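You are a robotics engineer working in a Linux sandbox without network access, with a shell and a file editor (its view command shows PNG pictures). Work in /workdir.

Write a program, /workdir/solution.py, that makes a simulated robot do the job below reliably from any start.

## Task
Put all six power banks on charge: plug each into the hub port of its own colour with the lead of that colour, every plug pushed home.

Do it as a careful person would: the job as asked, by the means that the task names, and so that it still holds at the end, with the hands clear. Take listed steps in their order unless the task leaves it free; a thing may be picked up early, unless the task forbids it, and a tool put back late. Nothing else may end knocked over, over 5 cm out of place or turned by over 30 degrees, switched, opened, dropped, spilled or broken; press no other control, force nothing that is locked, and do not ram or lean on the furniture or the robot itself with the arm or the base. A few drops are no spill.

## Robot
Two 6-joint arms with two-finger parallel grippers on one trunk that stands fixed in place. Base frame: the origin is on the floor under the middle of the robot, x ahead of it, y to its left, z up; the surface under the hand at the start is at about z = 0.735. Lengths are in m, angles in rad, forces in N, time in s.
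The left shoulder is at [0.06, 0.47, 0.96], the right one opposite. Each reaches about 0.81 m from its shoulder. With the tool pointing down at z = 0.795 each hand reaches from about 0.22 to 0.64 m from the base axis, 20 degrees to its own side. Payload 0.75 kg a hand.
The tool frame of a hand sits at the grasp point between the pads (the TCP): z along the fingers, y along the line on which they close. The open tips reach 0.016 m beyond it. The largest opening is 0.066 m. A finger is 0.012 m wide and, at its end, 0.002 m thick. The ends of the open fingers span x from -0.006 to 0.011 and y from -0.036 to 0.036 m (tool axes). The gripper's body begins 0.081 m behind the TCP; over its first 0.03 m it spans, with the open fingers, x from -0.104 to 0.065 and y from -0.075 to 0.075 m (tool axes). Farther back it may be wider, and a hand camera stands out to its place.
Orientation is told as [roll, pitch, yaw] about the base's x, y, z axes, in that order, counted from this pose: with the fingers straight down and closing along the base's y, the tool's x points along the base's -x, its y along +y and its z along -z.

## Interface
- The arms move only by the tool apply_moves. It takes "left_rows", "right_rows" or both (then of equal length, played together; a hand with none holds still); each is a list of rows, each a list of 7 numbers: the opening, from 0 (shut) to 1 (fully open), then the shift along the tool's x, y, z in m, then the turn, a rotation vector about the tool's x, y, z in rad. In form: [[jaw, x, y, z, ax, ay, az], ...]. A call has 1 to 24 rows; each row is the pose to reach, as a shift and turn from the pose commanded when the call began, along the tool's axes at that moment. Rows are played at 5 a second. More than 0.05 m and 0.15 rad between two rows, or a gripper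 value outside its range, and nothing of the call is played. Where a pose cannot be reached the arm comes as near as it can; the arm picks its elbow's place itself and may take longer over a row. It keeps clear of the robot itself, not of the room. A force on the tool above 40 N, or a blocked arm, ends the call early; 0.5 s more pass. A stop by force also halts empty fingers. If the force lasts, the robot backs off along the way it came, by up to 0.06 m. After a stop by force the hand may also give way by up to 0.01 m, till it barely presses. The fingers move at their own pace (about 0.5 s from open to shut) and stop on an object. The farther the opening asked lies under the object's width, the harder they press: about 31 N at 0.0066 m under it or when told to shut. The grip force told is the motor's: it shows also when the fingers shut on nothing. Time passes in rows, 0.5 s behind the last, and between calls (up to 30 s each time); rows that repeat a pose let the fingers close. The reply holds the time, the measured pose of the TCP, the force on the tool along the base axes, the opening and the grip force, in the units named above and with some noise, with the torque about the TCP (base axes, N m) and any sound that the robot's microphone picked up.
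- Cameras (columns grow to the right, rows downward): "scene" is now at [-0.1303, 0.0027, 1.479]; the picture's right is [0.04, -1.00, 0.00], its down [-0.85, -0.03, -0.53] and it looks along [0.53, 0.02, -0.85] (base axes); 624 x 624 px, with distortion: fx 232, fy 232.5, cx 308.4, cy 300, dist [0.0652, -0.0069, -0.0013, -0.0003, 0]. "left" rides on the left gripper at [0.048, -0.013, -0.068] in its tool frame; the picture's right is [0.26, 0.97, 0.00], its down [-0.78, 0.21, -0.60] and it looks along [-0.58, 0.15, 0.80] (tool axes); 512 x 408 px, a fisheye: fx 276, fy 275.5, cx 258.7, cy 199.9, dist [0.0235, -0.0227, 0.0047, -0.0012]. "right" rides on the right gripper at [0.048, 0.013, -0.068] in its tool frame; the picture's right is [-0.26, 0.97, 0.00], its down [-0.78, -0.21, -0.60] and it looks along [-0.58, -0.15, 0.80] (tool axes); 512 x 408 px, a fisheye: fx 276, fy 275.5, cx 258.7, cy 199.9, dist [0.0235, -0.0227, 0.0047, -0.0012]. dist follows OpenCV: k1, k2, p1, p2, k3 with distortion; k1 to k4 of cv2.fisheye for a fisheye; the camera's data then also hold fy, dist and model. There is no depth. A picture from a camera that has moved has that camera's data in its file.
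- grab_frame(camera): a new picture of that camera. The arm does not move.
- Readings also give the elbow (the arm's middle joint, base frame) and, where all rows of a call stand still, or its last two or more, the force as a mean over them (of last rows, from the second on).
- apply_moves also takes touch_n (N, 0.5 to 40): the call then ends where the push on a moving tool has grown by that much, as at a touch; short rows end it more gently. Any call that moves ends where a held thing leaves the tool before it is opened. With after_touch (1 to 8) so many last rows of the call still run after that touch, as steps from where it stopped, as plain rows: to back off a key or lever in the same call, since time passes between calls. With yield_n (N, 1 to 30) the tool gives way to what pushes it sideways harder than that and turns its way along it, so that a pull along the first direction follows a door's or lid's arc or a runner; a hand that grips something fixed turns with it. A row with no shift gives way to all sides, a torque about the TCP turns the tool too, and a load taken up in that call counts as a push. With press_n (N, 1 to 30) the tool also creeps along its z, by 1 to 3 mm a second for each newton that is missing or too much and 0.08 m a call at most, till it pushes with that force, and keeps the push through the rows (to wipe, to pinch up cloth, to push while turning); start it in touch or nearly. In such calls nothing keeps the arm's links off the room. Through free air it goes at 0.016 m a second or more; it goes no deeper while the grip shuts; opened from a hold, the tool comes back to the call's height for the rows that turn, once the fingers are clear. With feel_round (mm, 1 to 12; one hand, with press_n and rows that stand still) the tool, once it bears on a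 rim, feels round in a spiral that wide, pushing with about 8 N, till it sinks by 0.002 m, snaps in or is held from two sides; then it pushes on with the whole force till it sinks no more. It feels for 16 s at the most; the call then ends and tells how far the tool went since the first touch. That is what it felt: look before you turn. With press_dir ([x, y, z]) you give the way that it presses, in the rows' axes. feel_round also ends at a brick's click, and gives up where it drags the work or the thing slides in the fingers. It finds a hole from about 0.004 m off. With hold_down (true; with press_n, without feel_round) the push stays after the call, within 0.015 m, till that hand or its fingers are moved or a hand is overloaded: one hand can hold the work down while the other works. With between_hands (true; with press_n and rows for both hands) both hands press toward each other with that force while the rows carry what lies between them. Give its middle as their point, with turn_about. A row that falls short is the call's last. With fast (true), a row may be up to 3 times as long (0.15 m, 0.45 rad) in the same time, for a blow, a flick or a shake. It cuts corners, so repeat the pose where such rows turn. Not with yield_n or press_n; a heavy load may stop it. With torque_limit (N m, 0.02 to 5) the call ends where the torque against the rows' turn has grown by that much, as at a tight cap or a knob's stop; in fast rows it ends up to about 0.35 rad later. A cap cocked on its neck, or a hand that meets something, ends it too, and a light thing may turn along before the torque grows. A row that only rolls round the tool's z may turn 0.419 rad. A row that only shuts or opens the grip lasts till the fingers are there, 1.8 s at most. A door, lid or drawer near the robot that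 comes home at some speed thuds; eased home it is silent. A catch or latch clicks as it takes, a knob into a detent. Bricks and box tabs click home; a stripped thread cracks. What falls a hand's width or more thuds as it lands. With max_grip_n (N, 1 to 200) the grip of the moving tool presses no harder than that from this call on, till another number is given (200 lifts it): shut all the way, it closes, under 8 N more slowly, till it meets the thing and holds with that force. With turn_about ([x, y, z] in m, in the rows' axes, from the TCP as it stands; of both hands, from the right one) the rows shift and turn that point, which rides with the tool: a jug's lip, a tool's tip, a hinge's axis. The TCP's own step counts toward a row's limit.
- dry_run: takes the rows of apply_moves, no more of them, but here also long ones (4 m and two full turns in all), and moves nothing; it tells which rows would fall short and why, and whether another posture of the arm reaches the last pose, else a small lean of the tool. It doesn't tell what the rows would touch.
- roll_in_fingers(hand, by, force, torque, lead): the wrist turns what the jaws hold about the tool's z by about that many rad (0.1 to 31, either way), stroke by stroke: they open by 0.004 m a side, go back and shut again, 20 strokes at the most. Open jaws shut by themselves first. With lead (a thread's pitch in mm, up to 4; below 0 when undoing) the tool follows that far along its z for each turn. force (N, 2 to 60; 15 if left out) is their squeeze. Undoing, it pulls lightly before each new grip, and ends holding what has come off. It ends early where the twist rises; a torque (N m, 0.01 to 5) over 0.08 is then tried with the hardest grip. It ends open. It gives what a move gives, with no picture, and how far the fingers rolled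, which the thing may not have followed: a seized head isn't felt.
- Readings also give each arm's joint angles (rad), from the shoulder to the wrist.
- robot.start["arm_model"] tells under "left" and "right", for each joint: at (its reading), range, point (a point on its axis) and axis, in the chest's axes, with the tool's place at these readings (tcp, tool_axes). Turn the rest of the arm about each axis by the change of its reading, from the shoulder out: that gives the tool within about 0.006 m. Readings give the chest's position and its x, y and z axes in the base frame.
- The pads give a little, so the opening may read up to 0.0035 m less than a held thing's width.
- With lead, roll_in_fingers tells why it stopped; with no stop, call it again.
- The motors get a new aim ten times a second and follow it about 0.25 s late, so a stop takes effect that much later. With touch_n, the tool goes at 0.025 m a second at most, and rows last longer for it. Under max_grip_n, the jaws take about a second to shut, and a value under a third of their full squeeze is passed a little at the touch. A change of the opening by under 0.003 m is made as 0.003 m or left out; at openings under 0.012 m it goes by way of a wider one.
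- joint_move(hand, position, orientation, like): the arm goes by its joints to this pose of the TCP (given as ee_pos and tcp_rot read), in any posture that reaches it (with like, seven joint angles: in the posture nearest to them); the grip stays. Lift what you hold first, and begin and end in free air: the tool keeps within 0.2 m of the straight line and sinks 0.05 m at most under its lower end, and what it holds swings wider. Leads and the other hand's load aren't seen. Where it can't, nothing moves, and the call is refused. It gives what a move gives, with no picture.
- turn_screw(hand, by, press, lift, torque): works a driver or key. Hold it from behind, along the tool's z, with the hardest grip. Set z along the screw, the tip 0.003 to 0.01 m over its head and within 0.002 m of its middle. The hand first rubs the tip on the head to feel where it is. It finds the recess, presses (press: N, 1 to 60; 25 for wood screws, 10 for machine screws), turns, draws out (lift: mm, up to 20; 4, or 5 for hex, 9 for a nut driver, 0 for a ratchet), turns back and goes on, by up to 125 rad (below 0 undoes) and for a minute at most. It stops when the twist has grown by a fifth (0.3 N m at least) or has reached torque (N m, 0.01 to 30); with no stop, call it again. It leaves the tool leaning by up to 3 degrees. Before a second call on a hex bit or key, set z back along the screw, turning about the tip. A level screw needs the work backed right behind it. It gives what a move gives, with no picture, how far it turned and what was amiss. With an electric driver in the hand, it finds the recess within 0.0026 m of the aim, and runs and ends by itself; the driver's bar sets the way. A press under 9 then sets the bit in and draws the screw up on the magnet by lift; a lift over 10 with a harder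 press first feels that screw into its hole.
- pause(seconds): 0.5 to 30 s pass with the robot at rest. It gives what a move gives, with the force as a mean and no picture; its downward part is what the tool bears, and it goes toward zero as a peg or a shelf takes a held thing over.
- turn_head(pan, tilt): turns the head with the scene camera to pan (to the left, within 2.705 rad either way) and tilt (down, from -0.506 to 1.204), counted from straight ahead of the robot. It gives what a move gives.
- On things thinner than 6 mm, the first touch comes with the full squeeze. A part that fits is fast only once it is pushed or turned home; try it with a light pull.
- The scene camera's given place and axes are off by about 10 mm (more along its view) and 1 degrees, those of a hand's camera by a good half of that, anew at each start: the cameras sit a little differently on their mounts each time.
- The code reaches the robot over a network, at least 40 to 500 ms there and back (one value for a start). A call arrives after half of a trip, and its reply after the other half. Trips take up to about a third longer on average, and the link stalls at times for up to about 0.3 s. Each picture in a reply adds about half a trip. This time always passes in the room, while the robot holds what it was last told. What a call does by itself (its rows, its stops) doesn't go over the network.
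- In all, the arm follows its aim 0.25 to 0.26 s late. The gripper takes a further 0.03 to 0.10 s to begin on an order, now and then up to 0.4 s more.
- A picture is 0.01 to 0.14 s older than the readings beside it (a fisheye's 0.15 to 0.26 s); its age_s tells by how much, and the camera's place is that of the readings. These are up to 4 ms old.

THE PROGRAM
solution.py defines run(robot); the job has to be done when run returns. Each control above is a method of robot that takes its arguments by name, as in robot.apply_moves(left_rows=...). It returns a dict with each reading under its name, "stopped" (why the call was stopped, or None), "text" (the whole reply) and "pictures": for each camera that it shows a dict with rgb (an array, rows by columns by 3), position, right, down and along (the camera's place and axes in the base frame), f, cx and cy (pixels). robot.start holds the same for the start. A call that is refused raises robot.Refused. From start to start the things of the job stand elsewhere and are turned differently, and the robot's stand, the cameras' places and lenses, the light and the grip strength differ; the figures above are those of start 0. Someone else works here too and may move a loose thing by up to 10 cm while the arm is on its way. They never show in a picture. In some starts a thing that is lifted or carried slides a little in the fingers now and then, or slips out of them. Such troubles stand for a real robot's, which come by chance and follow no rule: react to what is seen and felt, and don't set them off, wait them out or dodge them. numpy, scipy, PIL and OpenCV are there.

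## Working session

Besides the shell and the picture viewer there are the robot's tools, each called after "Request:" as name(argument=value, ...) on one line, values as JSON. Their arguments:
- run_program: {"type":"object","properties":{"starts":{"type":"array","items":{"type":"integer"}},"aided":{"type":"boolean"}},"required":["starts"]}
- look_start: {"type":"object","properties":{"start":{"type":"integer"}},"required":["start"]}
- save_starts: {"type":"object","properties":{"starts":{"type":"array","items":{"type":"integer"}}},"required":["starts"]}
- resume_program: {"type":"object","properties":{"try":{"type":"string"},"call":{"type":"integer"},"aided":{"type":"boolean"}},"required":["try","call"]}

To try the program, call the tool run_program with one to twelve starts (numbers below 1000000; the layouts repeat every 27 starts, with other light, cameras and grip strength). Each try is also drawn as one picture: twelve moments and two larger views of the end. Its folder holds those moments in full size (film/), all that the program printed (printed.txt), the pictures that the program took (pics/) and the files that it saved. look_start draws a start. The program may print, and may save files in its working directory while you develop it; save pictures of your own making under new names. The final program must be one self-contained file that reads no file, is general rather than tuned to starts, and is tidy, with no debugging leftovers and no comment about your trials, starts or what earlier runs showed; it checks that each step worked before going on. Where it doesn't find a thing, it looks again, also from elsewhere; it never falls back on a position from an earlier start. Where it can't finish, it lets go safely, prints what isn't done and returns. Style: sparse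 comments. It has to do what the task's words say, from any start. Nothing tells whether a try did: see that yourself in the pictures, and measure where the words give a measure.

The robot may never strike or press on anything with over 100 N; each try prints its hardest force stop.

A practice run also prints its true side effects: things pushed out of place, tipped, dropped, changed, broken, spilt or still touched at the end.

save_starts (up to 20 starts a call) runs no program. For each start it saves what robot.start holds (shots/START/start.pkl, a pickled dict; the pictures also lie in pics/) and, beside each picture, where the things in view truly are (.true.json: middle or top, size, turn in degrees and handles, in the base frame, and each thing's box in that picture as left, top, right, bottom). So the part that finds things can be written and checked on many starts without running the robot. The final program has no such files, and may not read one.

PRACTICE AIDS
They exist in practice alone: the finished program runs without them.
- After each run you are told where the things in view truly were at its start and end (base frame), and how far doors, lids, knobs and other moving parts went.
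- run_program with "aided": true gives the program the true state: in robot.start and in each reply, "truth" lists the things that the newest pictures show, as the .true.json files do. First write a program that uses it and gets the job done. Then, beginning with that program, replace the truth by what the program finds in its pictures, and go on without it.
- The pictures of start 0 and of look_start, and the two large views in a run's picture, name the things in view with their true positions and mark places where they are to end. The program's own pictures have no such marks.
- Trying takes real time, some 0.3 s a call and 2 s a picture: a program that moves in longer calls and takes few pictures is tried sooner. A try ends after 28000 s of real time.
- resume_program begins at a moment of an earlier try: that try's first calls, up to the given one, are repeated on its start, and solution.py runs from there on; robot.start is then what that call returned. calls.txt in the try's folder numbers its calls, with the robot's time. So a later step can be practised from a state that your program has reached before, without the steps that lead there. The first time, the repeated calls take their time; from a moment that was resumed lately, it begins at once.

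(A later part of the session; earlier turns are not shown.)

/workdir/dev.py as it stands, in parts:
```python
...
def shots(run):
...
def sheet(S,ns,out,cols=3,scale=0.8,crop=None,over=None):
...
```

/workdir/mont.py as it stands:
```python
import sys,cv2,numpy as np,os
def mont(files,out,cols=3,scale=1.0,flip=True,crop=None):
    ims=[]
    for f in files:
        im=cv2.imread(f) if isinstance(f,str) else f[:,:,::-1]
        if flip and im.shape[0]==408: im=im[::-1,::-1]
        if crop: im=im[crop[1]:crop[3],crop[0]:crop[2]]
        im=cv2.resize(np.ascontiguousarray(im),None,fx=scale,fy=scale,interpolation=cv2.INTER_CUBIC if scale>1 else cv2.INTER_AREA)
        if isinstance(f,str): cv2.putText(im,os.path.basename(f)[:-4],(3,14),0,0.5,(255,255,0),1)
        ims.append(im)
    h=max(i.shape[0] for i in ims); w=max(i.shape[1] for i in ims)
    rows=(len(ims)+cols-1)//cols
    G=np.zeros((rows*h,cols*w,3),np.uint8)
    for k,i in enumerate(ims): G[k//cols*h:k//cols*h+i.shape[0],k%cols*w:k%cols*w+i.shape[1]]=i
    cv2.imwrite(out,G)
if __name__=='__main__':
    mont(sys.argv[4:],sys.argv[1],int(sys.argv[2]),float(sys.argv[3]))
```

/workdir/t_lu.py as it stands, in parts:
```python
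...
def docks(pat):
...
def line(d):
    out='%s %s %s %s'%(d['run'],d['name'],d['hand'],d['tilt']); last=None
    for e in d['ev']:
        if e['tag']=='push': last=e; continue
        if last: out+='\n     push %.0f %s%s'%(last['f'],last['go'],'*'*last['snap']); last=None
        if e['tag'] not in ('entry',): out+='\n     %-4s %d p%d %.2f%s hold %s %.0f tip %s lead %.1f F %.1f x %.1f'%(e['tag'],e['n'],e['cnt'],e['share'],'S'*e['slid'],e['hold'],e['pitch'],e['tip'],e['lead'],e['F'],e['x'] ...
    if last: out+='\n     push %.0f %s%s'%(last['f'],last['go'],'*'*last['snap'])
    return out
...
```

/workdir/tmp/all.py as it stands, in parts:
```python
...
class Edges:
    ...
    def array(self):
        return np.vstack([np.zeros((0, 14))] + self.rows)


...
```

```bash
cd /workdir; python3 - <<'E'
from t_lu import *
D=[d for a in '034 035 037'.split() for d in docks('runs/'+a+'*') if any(e['tag'].startswith('al') for e in d['ev'])]
for d in D:
    ends=sum(e['tag']=='end' for e in d['ev'])
    if d['name'][1]=='N' and (not d['snap'] or sum(e['tag']=='al0' for e in d['ev'])>1): print(line(d))
E
```

```text
034_start2 yN r 0.45
     down 310 p36 0.86 hold [-10.9  -0.3  27.2] 26 tip [-20.   -4.   -3.1] lead -0.2 F 3.8 x 412.6
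     al0  312 p38 0.90 hold [-10.9  -0.4  27. ] 25 tip [-5.4  1.4 -0.5] lead 0.3 F -0.3 x 427.0
     al1  314 p37 0.88 hold [-10.9  -0.4  27.3] 26 tip [-1.5 -0.1  1.5] lead 1.4 F 5.2 x 431.0
     al2  316 p37 0.88 hold [-10.8  -0.3  27. ] 25 tip [-1.1 -2.3 -1.8] lead 2.2 F 4.1 x 431.4
     al3  318 p35 0.83 hold [-10.7  -0.3  27. ] 25 tip [0.3 1.8 1.4] lead 1.9 F 4.7 x 432.9
     al4  320 p32 0.78 hold [-11.7  -0.3  26.9] 24 tip [ 0.3 -1.3 -1.9] lead 2.8 F 4.1 x 432.0
     al5  322 p32 0.76 hold [-11.   -0.3  27. ] 25 tip [2.  0.7 0.5] lead 0.6 F 5.0 x 434.8
     push 18 [24.1  0.2 11.8]
     end  334 p2 0.05 hold [-11.   -0.3  27. ] 25 tip [ 49.4 -21.    6. ] lead -27.6 F 3.7 x 483.3
     al0  337 p2 0.06S hold [-11.   -0.3  27. ] 25 tip [-10.1  -3.7  -0.1] lead 1.5 F 4.0 x 425.5
     al1  339 p3 0.07 hold [-11.   -0.3  27. ] 25 tip [-0.4 -0.3 -1.2] lead 1.5 F 5.5 x 435.1
     al2  341 p0 0.00 hold [-11.   -0.3  27. ] 25 tip [-0.4  0.3  0.4] lead 2.0 F 4.5 x 435.2
     push 2 [14.2 -2.2  0.6]
     end  345 p3 0.08 hold [-11.   -0.3  27. ] 25 tip [12.2  1.5  1.3] lead -0.4 F 5.0 x 448.2
     push 2 [ 3.3 -0.9 -0.1]
     end  348 p3 0.08 hold [-11.   -0.3  27. ] 25 tip [12.   3.  -0.1] lead -0.8 F 5.0 x 448.1
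     al0  351 p3 0.08 hold [-11.   -0.3  27. ] 25 tip [-6.2 -1.6  0.8] lead 1.2 F 4.7 x 429.4
     al1  353 p0 0.00 hold [-11.   -0.3  27. ] 25 tip [-0.7  0.1  1.7] lead 1.4 F 4.9 x 434.8
     push 2 [16.6 -2.9  1. ]
     end  358 p3 0.08 hold [-11.   -0.3  27. ] 25 tip [13.7  1.1  2.1] lead -0.5 F 5.3 x 449.6
     end  360 p3 0.08 hold [-11.   -0.3  27. ] 25 tip [10.   3.3  1.2] lead -0.9 F 4.2 x 446.2
     al0  363 p3 0.08 hold [-11.   -0.3  27. ] 25 tip [-7.2 -1.6 -1. ] lead 1.5 F 4.5 x 428.4
     al1  365 p3 0.08 hold [-11.   -0.3  27. ] 25 tip [-1.4  1.1 -1.2] lead 2.5 F 4.9 x 434.2
     al2  367 p3 0.08 hold [-11.   -0.3  27. ] 25 tip [ 0.1 -0.7 -2.9] lead 2.2 F 5.6 x 435.8
     al3  369 p3 0.08 hold [-11.   -0.3  27. ] 25 tip [ 0.1 -1.7 -3.1] lead 2.6 F 4.1 x 435.7
     al4  371 p0 0.00 hold [-11.   -0.3  27. ] 25 tip [ 1.   1.4 -0.1] lead 1.7 F 4.4 x 436.9
     al5  373 p3 0.07 hold [-11.   -0.3  27. ] 25 tip [ 0.6  0.7 -1.5] lead 1.6 F 5.1 x 436.5
     push 2 [13.3 -3.   2.4]
     end  377 p3 0.08 hold [-11.   -0.3  27. ] 25 tip [12.7  1.1 -0.1] lead -0.9 F 4.5 x 448.7
     end  379 p7 0.18S hold [-11.   -0.3  27. ] 25 tip [ 8.8  3.4 -0.6] lead -0.9 F 5.1 x 445.0
034_start2 wN r 0.45
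     down 890 p28 0.76 hold [-16.2  -0.1  21.7] 24 tip [-21.4   0.3   1.3] lead -11.6 F 1.9 x 479.6
     al0  892 p29 0.72 hold [-16.2  -0.1  21.5] 23 tip [-8.9 -2.2 -0.6] lead 4.3 F 4.1 x 428.8
     al1  894 p31 0.72 hold [-16.4  -0.   20.9] 22 tip [-1.1  1.2  0.3] lead 4.7 F 3.9 x 436.8
     al2  896 p33 0.75S hold [-16.6  -0.1  20. ] 17 tip [0.1 2.3 1.2] lead 4.2 F 6.4 x 438.5
     al3  898 p31 0.67 hold [-16.8  -0.   19.6] 16 tip [-0.9 -0.3  1.6] lead 5.5 F 6.9 x 438.3
     al4  900 p28 0.64 hold [-16.7  -0.1  20. ] 17 tip [ 0.4  0.3 -1. ] lead 5.1 F 5.7 x 440.1
     push 10 [ 0.3 -0.2  0.1]
     end  906 p26 0.59 hold [-16.7  -0.1  20.1] 17 tip [ 0.4  0.2 -1.4] lead 3.8 F 3.1 x 440.2
     al0  909 p29 0.66 hold [-16.7  -0.1  20. ] 17 tip [-8.7  0.2 -2.1] lead 5.3 F 5.1 x 431.1
     al1  911 p33 0.73 hold [-16.8  -0.1  19.8] 17 tip [-0.1  1.5  1.4] lead 4.9 F 6.8 x 439.7
     al2  913 p29 0.66 hold [-16.6  -0.1  19.9] 17 tip [ 0.3 -1.1 -1.4] lead 4.8 F 6.8 x 440.3
     al3  915 p32 0.68 hold [-16.9  -0.   19.5] 16 tip [ 0.7 -0.7  0.3] lead 4.6 F 5.3 x 440.5
     push 16 [6.8 0.8 2.1]*
034_start4 wN r 0.45
     down 694 p41 0.95 hold [-15.4   0.   20.3] 23 tip [-21.4  -0.8  -0.9] lead -7.6 F 0.2 x 442.4
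     al0  696 p35 0.90 hold [-15.1  -0.   20.5] 25 tip [-7.  -1.9 -0.8] lead 3.5 F 5.1 x 373.8
     al1  698 p34 0.89 hold [-15.2   0.   20.4] 24 tip [-0.3 -0.5 -0.9] lead 3.2 F 5.0 x 380.2
     al2  700 p35 0.92 hold [-15.2   0.   20.5] 25 tip [-0.6 -1.5 -0.8] lead 4.3 F 5.5 x 379.8
     al3  702 p35 0.92 hold [-15.2   0.   20.5] 25 tip [-0.8  1.   0.3] lead 5.2 F 5.9 x 379.7
     push 10 [ 1.7  1.1 -0.2]
     end  708 p34 0.89 hold [-15.3   0.1  20.5] 24 tip [0.6 1.8 0.3] lead 3.5 F 4.8 x 381.1
     al0  711 p34 0.89 hold [-15.2   0.   20.5] 24 tip [-5.5 -0.7 -0.2] lead 3.0 F 4.2 x 374.9
     al1  713 p34 0.89 hold [-15.2   0.   20.5] 24 tip [-1.1  0.2  0.3] lead 3.8 F 5.8 x 379.2
     push 16 [ 8.1 -0.7  0.6]*
035_start19 rN l 0.45
     down 142 p32 0.84 hold [-14.1   0.4  22.8] 24 tip [-17.9  -0.7  -0.1] lead -10.3 F -0.9 x 539.9
     al0  144 p32 0.84 hold [-14.    0.4  22.8] 24 tip [-7.8 -0.4 -1.6] lead 1.6 F 6.6 x 473.1
     al1  146 p30 0.79S hold [-12.9   0.   21.1] 26 tip [-2.6 -0.7  1.2] lead 2.0 F 7.7 x 479.9
     al2  148 p32 0.84 hold [-12.7   0.   20.8] 26 tip [-1.2  0.4  0. ] lead 2.4 F 7.3 x 481.4
     push 10 [ 3.2 -0.9  0.1]
     end  154 p30 0.79 hold [-12.6   0.   20.8] 26 tip [ 0.4 -0.2 -0.4] lead 0.7 F 5.6 x 483.2
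     al0  157 p35 0.92 hold [-12.5  -0.   20.6] 25 tip [-7.5 -1.3 -0.3] lead 2.1 F 6.2 x 475.0
     al1  159 p31 0.94 hold [-12.6  -0.   20.4] 24 tip [-1.2 -0.   0.7] lead 2.9 F 6.9 x 481.2
     push 10 [ 3.1 -0.7  0.1]
     end  165 p32 0.84 hold [-12.8   0.   20.5] 25 tip [ 2.7 -0.   0.2] lead -0.9 F 1.3 x 485.0
     push 18 [4.  0.4 1.4]*
035_start23 yN l 0.45
     down 249 p33 0.92 hold [-15.3   0.5  24. ] 27 tip [-21.9   0.8  -8.6] lead -7.1 F 0.8 x 495.5
     al0  251 p31 0.84 hold [-15.3   0.4  24. ] 26 tip [-8.7  0.  -1.3] lead 1.5 F 10.1 x 425.3
     al1  253 p35 0.95 hold [-15.2   0.4  23.8] 26 tip [ 0.1 -0.1 -0.2] lead 0.7 F 11.1 x 434.3
     push 18 [ 3.  -0.1  0.2]
035_start23 bN r 0.45
     down 539 p30 0.81 hold [-13.6  -0.5  24.9] 27 tip [-23.4  -6.6  -4.7] lead 4.2 F 2.6 x 407.1
     al0  541 p33 0.85 hold [-13.4  -0.5  24.8] 26 tip [-7.5 -1.  -1.3] lead 4.7 F 2.2 x 422.5
     al1  543 p32 0.82 hold [-13.5  -0.5  24.9] 26 tip [1.7 2.3 1.5] lead 2.3 F 4.5 x 432.2
     al2  545 p35 0.90 hold [-13.3  -0.5  24.7] 26 tip [-1.4 -2.1 -3.8] lead 4.2 F 3.6 x 429.4
     al3  547 p30 0.77 hold [-13.6  -0.5  25. ] 27 tip [ 0.7 -2.4 -2.1] lead 3.7 F 3.3 x 431.0
     al4  549 p29 0.83 hold [-13.6  -0.6  24.6] 25 tip [0.7 0.3 1. ] lead 3.7 F 3.4 x 430.7
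     push 22 [3.1 1.8 1.3]
     end  562 p31 0.84 hold [-13.4  -0.5  24.7] 26 tip [2.2 3.  0.2] lead 1.4 F -0.2 x 432.3
     push 22 [ 1.9 -1.2 -0.1]
     end  574 p28 0.85 hold [-13.6  -0.5  24.6] 24 tip [ 0.5  3.8 -2. ] lead 1.1 F -0.8 x 430.7
     al0  577 p32 0.86 hold [-13.5  -0.5  24.7] 25 tip [-5.3  1.4  0.5] lead 3.5 F 4.3 x 425.7
     al1  579 p28 0.88 hold [-13.5  -0.6  24.6] 25 tip [0.4 0.5 0.2] lead 2.4 F 4.6 x 431.5
     push 18 [10.3 -1.8 -1. ]*
035_start23 pN r 0.45
     down 683 p30 0.97 hold [-14.   -0.1  21.5] 26 tip [-19.4  -3.   -1.6] lead -9.3 F 3.8 x 497.7
     al0  685 p30 0.97 hold [-14.   -0.   21.5] 25 tip [-7.8  2.2  0.8] lead 2.3 F 3.5 x 425.8
     al1  687 p29 0.83 hold [-14.   -0.   21.4] 25 tip [-2.2 -1.5 -1. ] lead 4.1 F 3.8 x 431.2
     al2  689 p30 0.97 hold [-14.   -0.   21.4] 25 tip [-0.6 -2.3 -0.8] lead 4.3 F 3.8 x 433.0
     al3  691 p29 0.83 hold [-14.2  -0.   21.4] 24 tip [-0.8  0.6  0.2] lead 5.2 F 5.0 x 432.8
     push 10 [2.  0.6 0.3]
     end  697 p32 0.89 hold [-14.1  -0.   21.1] 24 tip [0.9 1.5 0.4] lead 2.2 F 2.1 x 434.7
     al0  700 p30 0.81 hold [-14.1  -0.1  21.5] 25 tip [-7.6 -1.6 -1.1] lead 3.1 F 3.8 x 426.2
     al1  702 p29 0.81 hold [-14.   -0.1  21.2] 24 tip [-1.5 -0.2  0.7] lead 3.7 F 4.5 x 432.6
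     push 10 [ 2.4  1.2 -0.3]
     end  709 p29 0.81 hold [-14.   -0.   21.2] 24 tip [0.2 2.9 0.1] lead 1.6 F 1.0 x 434.0
     al0  712 p29 0.81 hold [-14.1  -0.1  21.3] 24 tip [-5.9  0.4  0.3] lead 2.4 F 3.7 x 428.3
     al1  714 p30 0.83 hold [-14.1  -0.1  21.3] 25 tip [-1.9 -1.2  1.2] lead 3.9 F 3.0 x 432.1
     al2  716 p29 0.81 hold [-14.1  -0.   21.3] 24 tip [-1.  -0.5  0.9] lead 4.6 F 4.6 x 433.0
     push 16 [ 8.6  0.4 -0.6]*
035_start26 bN r 0.55
     down 446 p27 0.93 hold [-12.8  -0.6  25.1] 33 tip [-20.4  -1.2  -2.5] lead 0.4 F 5.4 x 441.4
     al0  448 p24 0.83 hold [-13.1  -0.5  25.4] 34 tip [-8.8 -0.9 -2.2] lead 2.3 F 4.7 x 452.3
     al1  450 p24 0.83 hold [-13.   -0.6  25.3] 33 tip [ 1.  -0.2  0.2] lead 0.8 F 5.9 x 461.8
     push 22 [ 3.3  3.3 -1.2]
     end  463 p24 0.83 hold [-12.7  -0.6  24.9] 32 tip [2.  1.8 0.1] lead -1.6 F 5.6 x 463.5
     push 22 [ 1.9  1.9 -1.7]
     end  476 p22 0.76 hold [-13.4  -0.5  24.9] 32 tip [ 0.6  2.7 -2.2] lead -1.7 F 3.8 x 461.4
     al0  479 p24 0.83 hold [-13.2  -0.5  24.8] 32 tip [-7.2 -1.2  0.4] lead 1.3 F 4.8 x 454.5
     al1  481 p23 0.79 hold [-13.2  -0.5  24.9] 32 tip [-0.1  1.3 -0.3] lead 1.3 F 5.2 x 461.4
     al2  483 p24 0.83 hold [-13.1  -0.5  24.8] 32 tip [0.3 0.6 0. ] lead 1.4 F 6.0 x 461.7
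     push 22 [ 4.7  1.2 -1.5]
     end  496 p22 0.76 hold [-13.   -0.5  25. ] 33 tip [ 4.9  0.1 -1.8] lead -2.8 F 5.1 x 466.6
     push 18 [ 5.8 -0.2  0.1]*
035_start26 wN r 0.45
     down 680 p30 0.83 hold [-16.5  -0.1  22.4] 27 tip [-19.    1.2   0.9] lead -8.5 F 4.6 x 519.1
     al0  682 p32 0.89 hold [-16.5  -0.2  22.3] 26 tip [-7.5 -0.  -1.2] lead 1.8 F 3.6 x 451.4
     al1  684 p33 0.92 hold [-16.6  -0.1  22.2] 26 tip [-0.9 -0.   0.7] lead 2.4 F 5.6 x 457.9
     push 10 [2.8 2.1 0.1]
     end  691 p33 0.92 hold [-16.5  -0.2  22.3] 26 tip [1.8 1.9 0.6] lead -0.4 F 2.9 x 460.9
     push 10 [-0.1  0.5  0.1]
     end  697 p31 0.86 hold [-16.5  -0.2  22.3] 26 tip [1.9 1.9 0.5] lead -3.3 F 0.8 x 461.0
     push 10 [-0.   0.5 -0.1]
     end  703 p31 0.86 hold [-16.6  -0.2  22.1] 26 tip [1.8 1.8 0.6] lead -6.0 F -0.1 x 461.1
037_start0 gN l 0.35
     down 353 p31 0.86 hold [-16.3   0.3  22.3] 22 tip [-20.7   4.7  -4.6] lead -0.7 F 8.9 x 411.7
     al0  355 p32 0.89 hold [-16.3   0.3  22.3] 22 tip [-7.5  0.5 -3. ] lead 0.4 F 8.7 x 425.1
     al1  357 p34 0.94 hold [-16.2   0.3  22.2] 22 tip [-0.5 -0.   0.5] lead 0.1 F 9.9 x 432.2
     push 14 [3.7 0.8 0.5]
     end  366 p32 0.89 hold [-16.4   0.2  22.4] 22 tip [ 3.1 -2.1  0.1] lead -1.7 F 0.5 x 435.8
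     al0  369 p33 0.92 hold [-16.3   0.3  22.3] 22 tip [-5.5  2.4 -0.5] lead 0.1 F 8.9 x 427.0
     al1  371 p33 0.92 hold [-16.2   0.3  22.1] 21 tip [-0.9  0.  -0.5] lead 0.0 F 8.6 x 432.2
     push 16 [10.5  1.3  0.1]*
037_start1 wN r 0.45
     down 734 p36 0.75S hold [-19.3   0.2  22.1] 21 tip [-19.3   0.9   0.5] lead -8.9 F 4.4 x 568.0
     al0  736 p28 0.62 hold [-17.8  -0.   23.8] 23 tip [-9.2  2.6 -2.1] lead 3.2 F 8.6 x 497.5
     al1  738 p28 0.60 hold [-18.7   0.1  22.7] 21 tip [0.3 0.1 0.9] lead 2.7 F 9.4 x 506.0
     al2  740 p29 0.62 hold [-19.    0.1  22.4] 19 tip [0.9 0.9 0.5] lead 2.4 F 9.1 x 506.9
     push 10 [ 0.3  0.4 -0.4]
     end  746 p28 0.58 hold [-19.3   0.2  22.1] 18 tip [1.1 1.4 0.4] lead 1.1 F 3.0 x 507.0
     al0  749 p28 0.60 hold [-19.2   0.2  21.9] 17 tip [-5.2  2.8  1.1] lead 2.5 F 9.6 x 501.6
     al1  751 p36 0.68S hold [-20.    0.2  21.1] 12 tip [-0.7  0.9  1.3] lead 3.0 F 9.7 x 506.2
     al2  753 p35 0.64 hold [-20.2   0.2  21. ] 12 tip [-0.6  1.7  1.3] lead 3.7 F 10.3 x 507.2
     al3  755 p35 0.65 hold [-20.2   0.2  21. ] 12 tip [0.5 0.8 0.4] lead 3.4 F 10.5 x 508.7
     push 16 [14.1 -0.6  7.9]
     end  766 p6 0.12 hold [-20.2   0.2  21. ] 12 tip [17.8  0.3 10.1] lead -1.4 F 13.4 x 525.8
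     al0  769 p16 0.34S hold [-20.2   0.2  21. ] 12 tip [-6.4  2.4  1.1] lead 2.9 F 10.1 x 502.3
     al1  771 p18 0.40 hold [-20.2   0.2  21. ] 12 tip [ 0.  -0.4  1.6] lead 2.0 F 11.1 x 509.2
     push 7 [15.3 -1.6  1.4]
     end  781 p6 0.16S hold [-20.2   0.2  21. ] 12 tip [14.2 -1.7 -0.1] lead 1.7 F 10.3 x 523.1
     end  783 p10 0.28S hold [-20.2   0.2  21. ] 12 tip [13.3  0.5 -0.3] lead 0.8 F 6.1 x 522.3
     end  785 p11 0.31S hold [-20.2   0.2  21. ] 12 tip [11.4  1.8 -2.1] lead 1.2 F 5.9 x 520.3
037_start19 yN l 0.55
     down 267 p28 0.93S hold [-13.2   0.   22.2] 30 tip [-23.    0.1  -1.7] lead -11.6 F 2.6 x 541.5
     al0  269 p27 0.90 hold [-12.8  -0.   22.2] 31 tip [-8.9  2.5 -3.1] lead 1.5 F 6.4 x 472.0
     al1  271 p26 0.87 hold [-13.   -0.   21.9] 30 tip [-0.3 -0.8  0. ] lead 2.0 F 7.8 x 479.6
     push 10 [ 2.2 -0.4  0.6]
     end  278 p25 0.83 hold [-13.3  -0.1  22.2] 30 tip [ 1.8 -1.  -0.1] lead -1.5 F 1.3 x 481.5
     push 22 [-0.2 -1.4  0.5]
     end  290 p26 0.87 hold [-13.1   0.1  22. ] 30 tip [-2.2 -3.8 -0.6] lead -2.1 F 2.2 x 478.1
     al0  293 p28 0.93 hold [-13.1  -0.   21.8] 30 tip [-7.6 -0.6  0.1] lead 0.4 F 7.2 x 473.2
     al1  295 p26 0.90 hold [-13.4   0.   21.8] 30 tip [-0.6  0.  -1.1] lead 0.7 F 6.9 x 480.1
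     al2  297 p28 0.93 hold [-13.2  -0.1  21.4] 29 tip [-0.9  0.8 -0.1] lead 1.4 F 8.9 x 480.2
     push 14 [ 7.7 -0.3  0.3]*
037_start19 wN r 0.45
     down 763 p26 0.76 hold [-17.4   0.7  22.6] 26 tip [-19.4  -2.2  -0. ] lead -10.6 F 1.9 x 517.3
     al0  765 p26 0.76 hold [-17.4   0.7  22.5] 26 tip [-7.7  0.4 -0.4] lead 1.7 F 8.8 x 464.5
     al1  767 p26 0.76 hold [-17.4   0.7  22.4] 26 tip [-3.8  0.5 -1.3] lead 4.7 F 12.3 x 468.7
     al2  769 p27 0.79 hold [-17.5   0.6  22. ] 25 tip [-3.9  0.7 -2.2] lead 7.7 F 15.1 x 468.6
     al3  771 p31 0.72S hold [-22.5   0.2  22.7] 14 tip [ 0.9 -1.1  0.6] lead 10.9 F 19.3 x 468.6
037_start3 gN r 0.45
     down 358 p38 0.93 hold [-8.   0.  25.4] 29 tip [-20.2  -3.2  -1.3] lead 0.1 F 3.9 x 427.3
     al0  360 p37 0.90 hold [-7.9  0.1 25.3] 29 tip [-8.8 -1.1 -1.4] lead 1.8 F 4.3 x 438.7
     al1  362 p39 0.95 hold [-7.9  0.1 25.1] 28 tip [ 0.5 -0.4  1.4] lead 0.9 F 5.3 x 447.8
     al2  364 p36 0.88 hold [-8.3 -0.  24.9] 27 tip [-0.3 -0.1 -0.3] lead 1.9 F 5.3 x 447.0
     push 10 [ 1.9  1.4 -0.5]
     end  370 p34 0.83 hold [-8.3 -0.  24.8] 27 tip [ 0.8  1.5 -1. ] lead -0.5 F -0.9 x 447.6
     al0  373 p36 0.86 hold [-8.5 -0.1 24.6] 25 tip [-5.8 -2.2 -0.3] lead 0.3 F 5.3 x 442.1
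     al1  375 p35 0.85 hold [-8.5 -0.1 24.5] 25 tip [-2.4  1.3  1.6] lead 1.9 F 5.2 x 446.2
     al2  377 p35 0.88 hold [-8.4  0.1 24.7] 26 tip [-0.2  1.8 -0.6] lead 1.7 F 6.0 x 448.3
     al3  379 p32 0.78 hold [-8.5 -0.  24.4] 25 tip [ 0.8 -2.7 -3.1] lead 1.5 F 3.6 x 448.8
     al4  381 p34 0.85 hold [-8.6 -0.  24.3] 25 tip [0.8 2.2 1.8] lead 1.0 F 4.8 x 449.3
     al5  383 p32 0.78 hold [-8.3 -0.  24.4] 26 tip [-0.6  0.4 -0.2] lead 2.2 F 5.4 x 448.0
     push 20 [14.2  0.6  8.4]
     end  397 p4 0.10 hold [-8.3 -0.  24.4] 26 tip [14.3  1.7  9.1] lead -2.1 F 5.2 x 462.9
     al0  400 p8 0.20 hold [-8.3 -0.  24.4] 26 tip [-5.7 -1.   2.1] lead 0.7 F 5.2 x 442.8
     al1  402 p11 0.28 hold [-8.3 -0.  24.4] 26 tip [-0.2  0.4  0.3] lead 0.5 F 5.2 x 448.2
     al2  404 p8 0.20 hold [-8.3 -0.  24.4] 26 tip [-1.3 -0.7 -1.5] lead 2.0 F 3.3 x 447.1
     al3  406 p8 0.20 hold [-8.3 -0.  24.4] 26 tip [ 0.6 -0.5  0.9] lead 1.0 F 4.3 x 449.4
     push 2 [11.9 -0.8  2.1]
     end  411 p10 0.24 hold [-8.3 -0.  24.4] 26 tip [12.2 -0.1  3. ] lead -1.6 F 4.2 x 460.4
     al0  414 p9 0.23 hold [-8.3 -0.  24.4] 26 tip [-7.1 -2.5 -1.3] lead 1.3 F 5.2 x 441.6
     al1  416 p8 0.20 hold [-8.3 -0.  24.4] 26 tip [-0.4  1.2 -2.1] lead 1.6 F 4.6 x 447.9
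     al2  418 p13 0.33S hold [-8.3 -0.  24.4] 26 tip [ 1.   0.8 -1.2] lead 0.7 F 4.6 x 449.4
     push 2 [11.8 -2.5  1.5]
     end  422 p6 0.18 hold [-8.3 -0.  24.4] 26 tip [12.6  1.1  0.3] lead -2.5 F 3.3 x 460.9
     end  424 p8 0.22 hold [-8.3 -0.  24.4] 26 tip [12.7  1.3  0.2] lead -6.0 F 1.3 x 460.8
     end  426 p9 0.25 hold [-8.3 -0.  24.4] 26 tip [11.9  1.8 -0.2] lead -9.1 F 3.2 x 460.2
```

```bash
cd /workdir; python3 - <<'E'
from dev import *
S={}
for run,ns in (('037_start3',(383,397,400)),('037_start1',(755,766,769)),('034_start2',(322,334,337))):
    T=shots(run)
    for n in ns: S[n]=T[n]
sheet(S,list(S),'tmp/a.png',3,2.0,crop=(130,130,380,330))
E
awk '/\[383\]/{f=1} f' runs/037_start3/printed.txt | cut -c1-150 | head -16;  awk '/\[755\]/{f=1} f' runs/037_start1/printed.txt | cut -c1-150 | head -12;  awk '/\[322\]/{f=1} f' runs/034_start2/printed.txt | cut -c1-150 | head -12
```

```text
[383]  al5   p 32 0.78 s 22 0.88 hold [-8.3 -0.  24.4] 25.9 tip [-0.6  0.4 -0.2] [ 0.2  0.9 -0.1]
   push 1.5 [ 0.6 -0.3 -0.1] F [-2.5 -1.3  1. ]
   push 4.0 [ 1.7 -0.4  0.4] F [-7.9 -9.6  0.4]
   push 7.0 [ 2.4 -0.8  0.4] F [-10.4  -6.5   0.5]
   push 9.5 [ 2.9 -0.9  0.4] F [-12.5  -6.3   0. ]
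   push 12.0 [ 4.4 -0.7  1.1] F [-14.5  -6.2   0.7]
   push 12.0 [ 4.6 -0.5  1.2] F [-16.3  -9.1   1.3]
   push 14.0 [5.9 0.5 2.8] F [-17.9  -6.2   2.8]
   push 14.0 [6.  0.5 2.9] F [-20.2 -10.2   3.3]
   push 16.0 [6.7 0.3 3.8] F [-21.1  -8.4   3.5]
   push 18.0 [7.8 0.5 4.6] F [-23.5 -12.9   3.6]
   push 20.0 [9.8 0.6 6.1] F [-23.4 -13.4   4.2]
   push 20.0 [14.2  0.6  8.4] F [-23.6 -13.5   5.6]
[397]  end   p 4 0.10 s 55 0.95 hold [-8.3 -0.  24.4] 25.9 tip [14.3  1.7  9.1] [0.5 0.4 0.3]
[400]  al0   p 8 0.20 s 39 0.74 hold [-8.3 -0.  24.4] 25.9 tip [-5.7 -1.   2.1] [-0.1  0.1  0.1]
[402]  al1   p 11 0.28 s 20 0.80 hold [-8.3 -0.  24.4] 25.9 tip [-0.2  0.4  0.3] [-0.  -0.2 -0.3]
[755]  al3   p 35 0.65 s 49 1.00 hold [-20.2   0.2  21. ] 11.6 tip [0.5 0.8 0.4] [ 0.4 -0.6  0.3]
   push 1.5 [ 2.  -1.8  0.4] F [-11.3  -6.1   1.1]
   push 1.5 [ 1.9 -0.8 -0.9] F [-15.   -7.3   2.4]
   push 4.0 [ 2.  -0.7 -1. ] F [-10.   -3.2   2.7]
   push 7.0 [ 2.  -0.6 -1.1] F [-11.3  -1.4   4. ]
   push 9.5 [ 2.  -0.6 -1.1] F [-14.2  -2.    2.8]
   push 12.0 [ 2.1 -0.6 -1.1] F [-15.6  -1.9   2.3]
   push 14.0 [ 2.3 -0.6 -1. ] F [-18.6  -2.    3.3]
   push 16.0 [ 4.1 -0.5  1.2] F [-26.4  -6.    3.7]
   push 16.0 [14.1 -0.6  7.9] F [-24.4  -5.4   5.5]
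[766]  end   p 6 0.12 s 21 0.75 hold [-20.2   0.2  21. ] 11.6 tip [17.8  0.3 10.1] [ 0.4 -1.   0.3]
[769]  al0   p 16 0.34 SLID(0.20) s 74 0.95 hold [-20.2   0.2  21. ] 11.6 tip [-6.4  2.4  1.1] [ 0.4 -0.1  0. ]
[322]  al5   p 32 0.76 s 144 0.79 hold [-11.   -0.3  27. ] 24.9 tip [2.  0.7 0.5] [0.2 0.6 0.1]
   push 1.5 [ 1.  -0.3  0.1] F [ -5.8 -11.    1.3]
   push 4.0 [ 1.1 -0.3  0.2] F [ -9.  -11.6   0.3]
   push 7.0 [ 1.2 -0.4  0.1] F [-12.2 -10.3   1.2]
   push 9.5 [ 1.2 -0.3  0.1] F [-12.9  -9.3   0.1]
   push 12.0 [ 1.4 -0.5 -0. ] F [-18.3 -13.2   1.3]
   push 14.0 [ 1.5  0.1 -0. ] F [-16.2  -2.9   2.1]
   push 16.0 [ 1.6  0.2 -0. ] F [-18.9  -5.3   1.5]
   push 18.0 [4.1 0.4 1.7] F [-20.6  -5.9   2.1]
   push 18.0 [6.5 1.1 3.7] F [-23.  -11.8   3.5]
   push 18.0 [24.1  0.2 11.8] F [-17.1  -4.3   7.5]
[334]  end   p 2 0.05 s 59 0.77 hold [-11.   -0.3  27. ] 24.9 tip [ 49.4 -21.    6. ] [-0.6 -0.1 -1.9]
```

View /workdir/tmp/a.png

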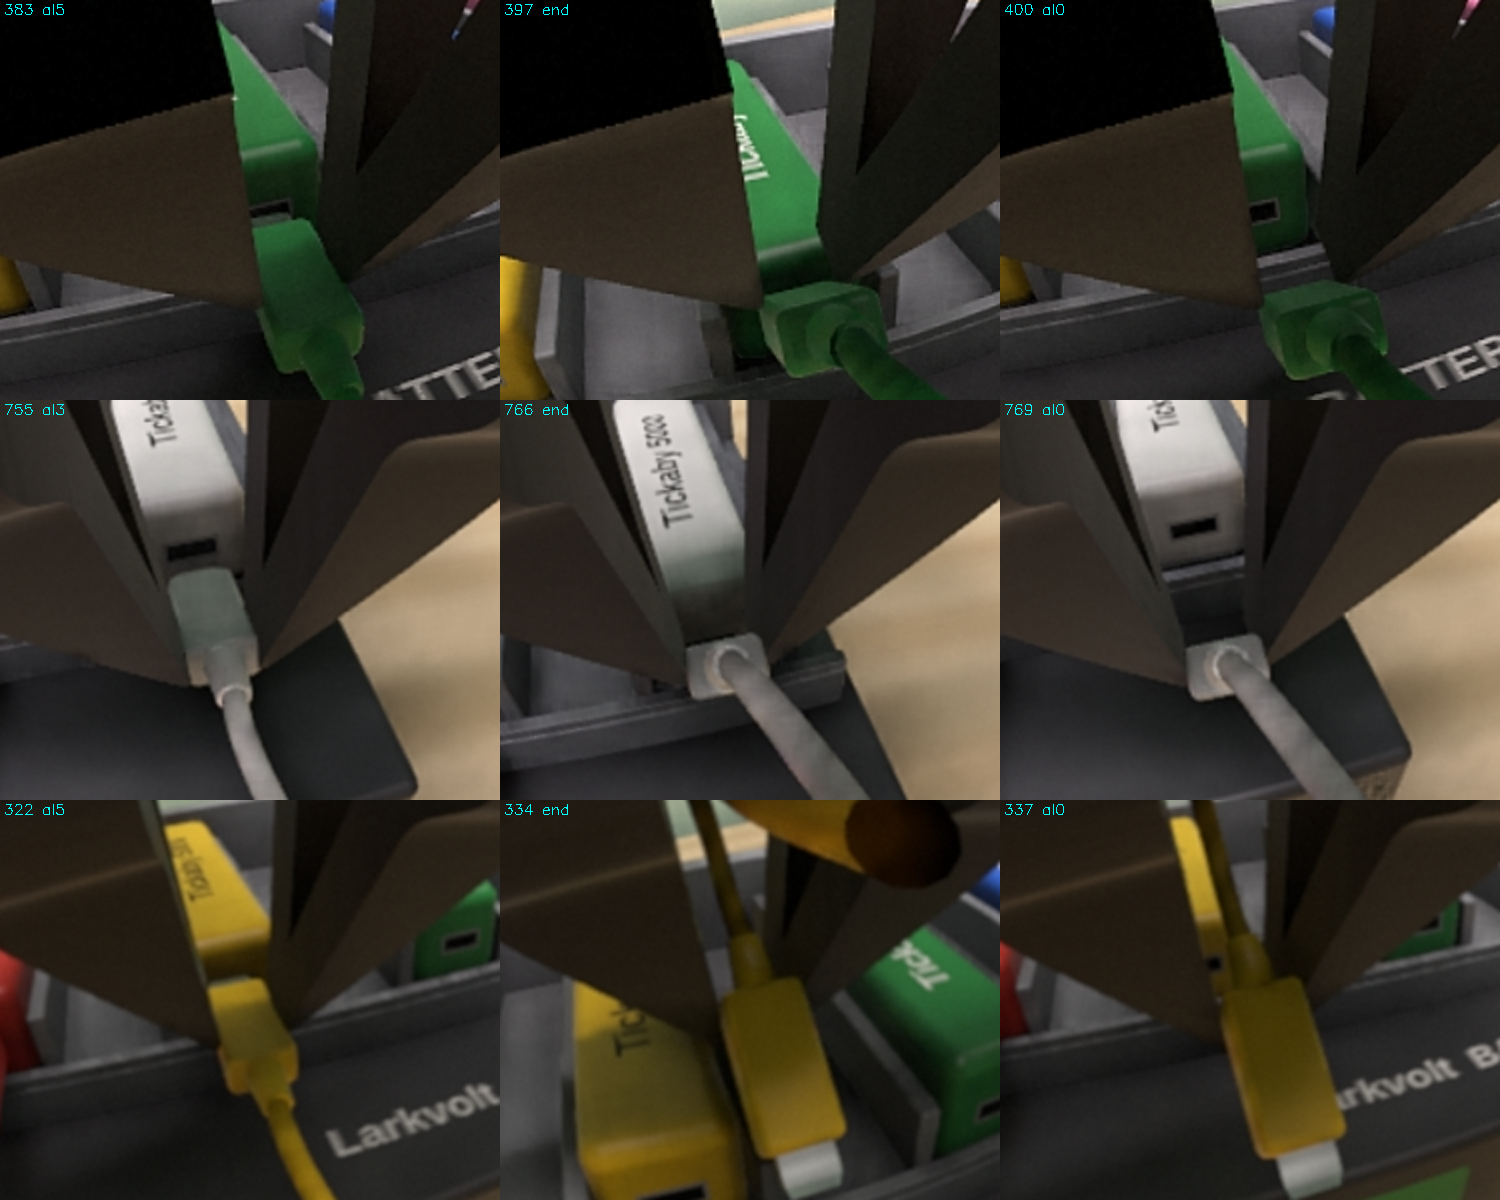

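```bash
cd /workdir; python3 - <<'E'
from t_lu import *
D=[d for a in '032 033 034 035 037'.split() for d in docks('runs/'+a+'*')]
good=[];bad=[];shares=[]
for d in D:
    seq=[]
    for e in d['ev']+[dict(tag='x')]:
        if e['tag']=='push': seq.append(e)
        else:
            if seq:
                z=np.array([s['go'][2] for s in seq])
                if seq[-1]['snap']: good.append((z[:-1].max(initial=0),z[:-1].min(initial=0),d['name']))
                else: bad.append((d['run'],d['name'],seq[-1]['f'],seq[-1]['go'],e.get('share')))
            seq=[]
            if 'share' in e and d['snap']: shares.append((e['share'],d['run'],d['name'],e['n'],e['tag']))
g=np.array([x[:2] for x in good]); print(len(g),np.percentile(g[:,0],[50,90,95,99,100]),np.percentile(g[:,1],[50,10,5,1,0]))
print(sorted(good)[-8:])
for b in bad:
    if abs(b[3][2])>1.5: print(b)
print(sorted(shares)[:25])
E
```

```text
268 [0.  0.5 0.7 0.9 1.3] [-0.4 -1.2 -1.3 -1.9 -2.4]
[(np.float64(0.8), np.float64(-0.2), 'wN'), (np.float64(0.8), np.float64(0.0), 'bN'), (np.float64(0.8), np.float64(0.0), 'wN'), (np.float64(0.9), np.float64(-0.3), 'bN'), (np.float64(0.9), np.float64(-0.2), 'rN'), (np.float64(1.0), np.float64(-1.0), 'gN'), (np.float64(1.0), np.float64(-0.2), 'gN'), (np.float64(1.3), np.float64(0.0), 'bN')]
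('034_start2', 'rW', 22.0, array([10.1,  3.1,  4.9]), 0.9)
('034_start2', 'rW', 18.0, array([14.1,  0.5,  6. ]), 0.9)
('034_start2', 'rW', 16.0, array([20.1,  2.7,  1.7]), 0.8)
('034_start2', 'yN', 18.0, array([24.1,  0.2, 11.8]), 0.05)
('034_start2', 'yN', 1.5, array([13.3, -3. ,  2.4]), 0.08)
('035_start26', 'bN', 22.0, array([ 1.9,  1.9, -1.7]), 0.76)
('037_start1', 'wN', 16.0, array([14.1, -0.6,  7.9]), 0.12)
('037_start3', 'gN', 20.0, array([14.2,  0.6,  8.4]), 0.1)
('037_start3', 'gN', 1.5, array([11.9, -0.8,  2.1]), 0.24)
[(0.52, '034_start24', 'pW', 530, 'down'), (0.53, '034_start24', 'wW', 615, 'down'), (0.55, '035_start10', 'wW', 693, 'down'), (0.55, '035_start23', 'wN', 828, 'al0'), (0.55, '035_start23', 'wN', 834, 'al3'), (0.56, '034_start24', 'pW', 532, 'al0'), (0.56, '037_start19', 'wW', 711, 'down'), (0.58, '035_start19', 'wW', 952, 'down'), (0.58, '035_start23', 'wN', 832, 'al2'), (0.59, '034_start2', 'wN', 906, 'end'), (0.59, '035_start23', 'wN', 820, 'entry'), (0.61, '035_start23', 'wN', 836, 'al4'), (0.61, '035_start23', 'wN', 838, 'al5'), (0.61, '035_start23', 'wN', 840, 'al6'), (0.61, '037_start19', 'wW', 705, 'entry'), (0.62, '034_start24', 'wW', 609, 'entry'), (0.62, '035_start23', 'wN', 826, 'down'), (0.63, '035_start19', 'wN', 1009, 'al6'), (0.64, '034_start2', 'wN', 900, 'al4'), (0.64, '035_start10', 'wW', 703, 'end'), (0.64, '035_start23', 'wN', 830, 'al1'), (0.64, '035_start23', 'wN', 842, 'al7'), (0.65, '035_start19', 'wW', 946, 'entry'), (0.65, '037_start22', 'wW', 645, 'entry'), (0.66, '032_start4', 'pW', 809, 'down')]
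```

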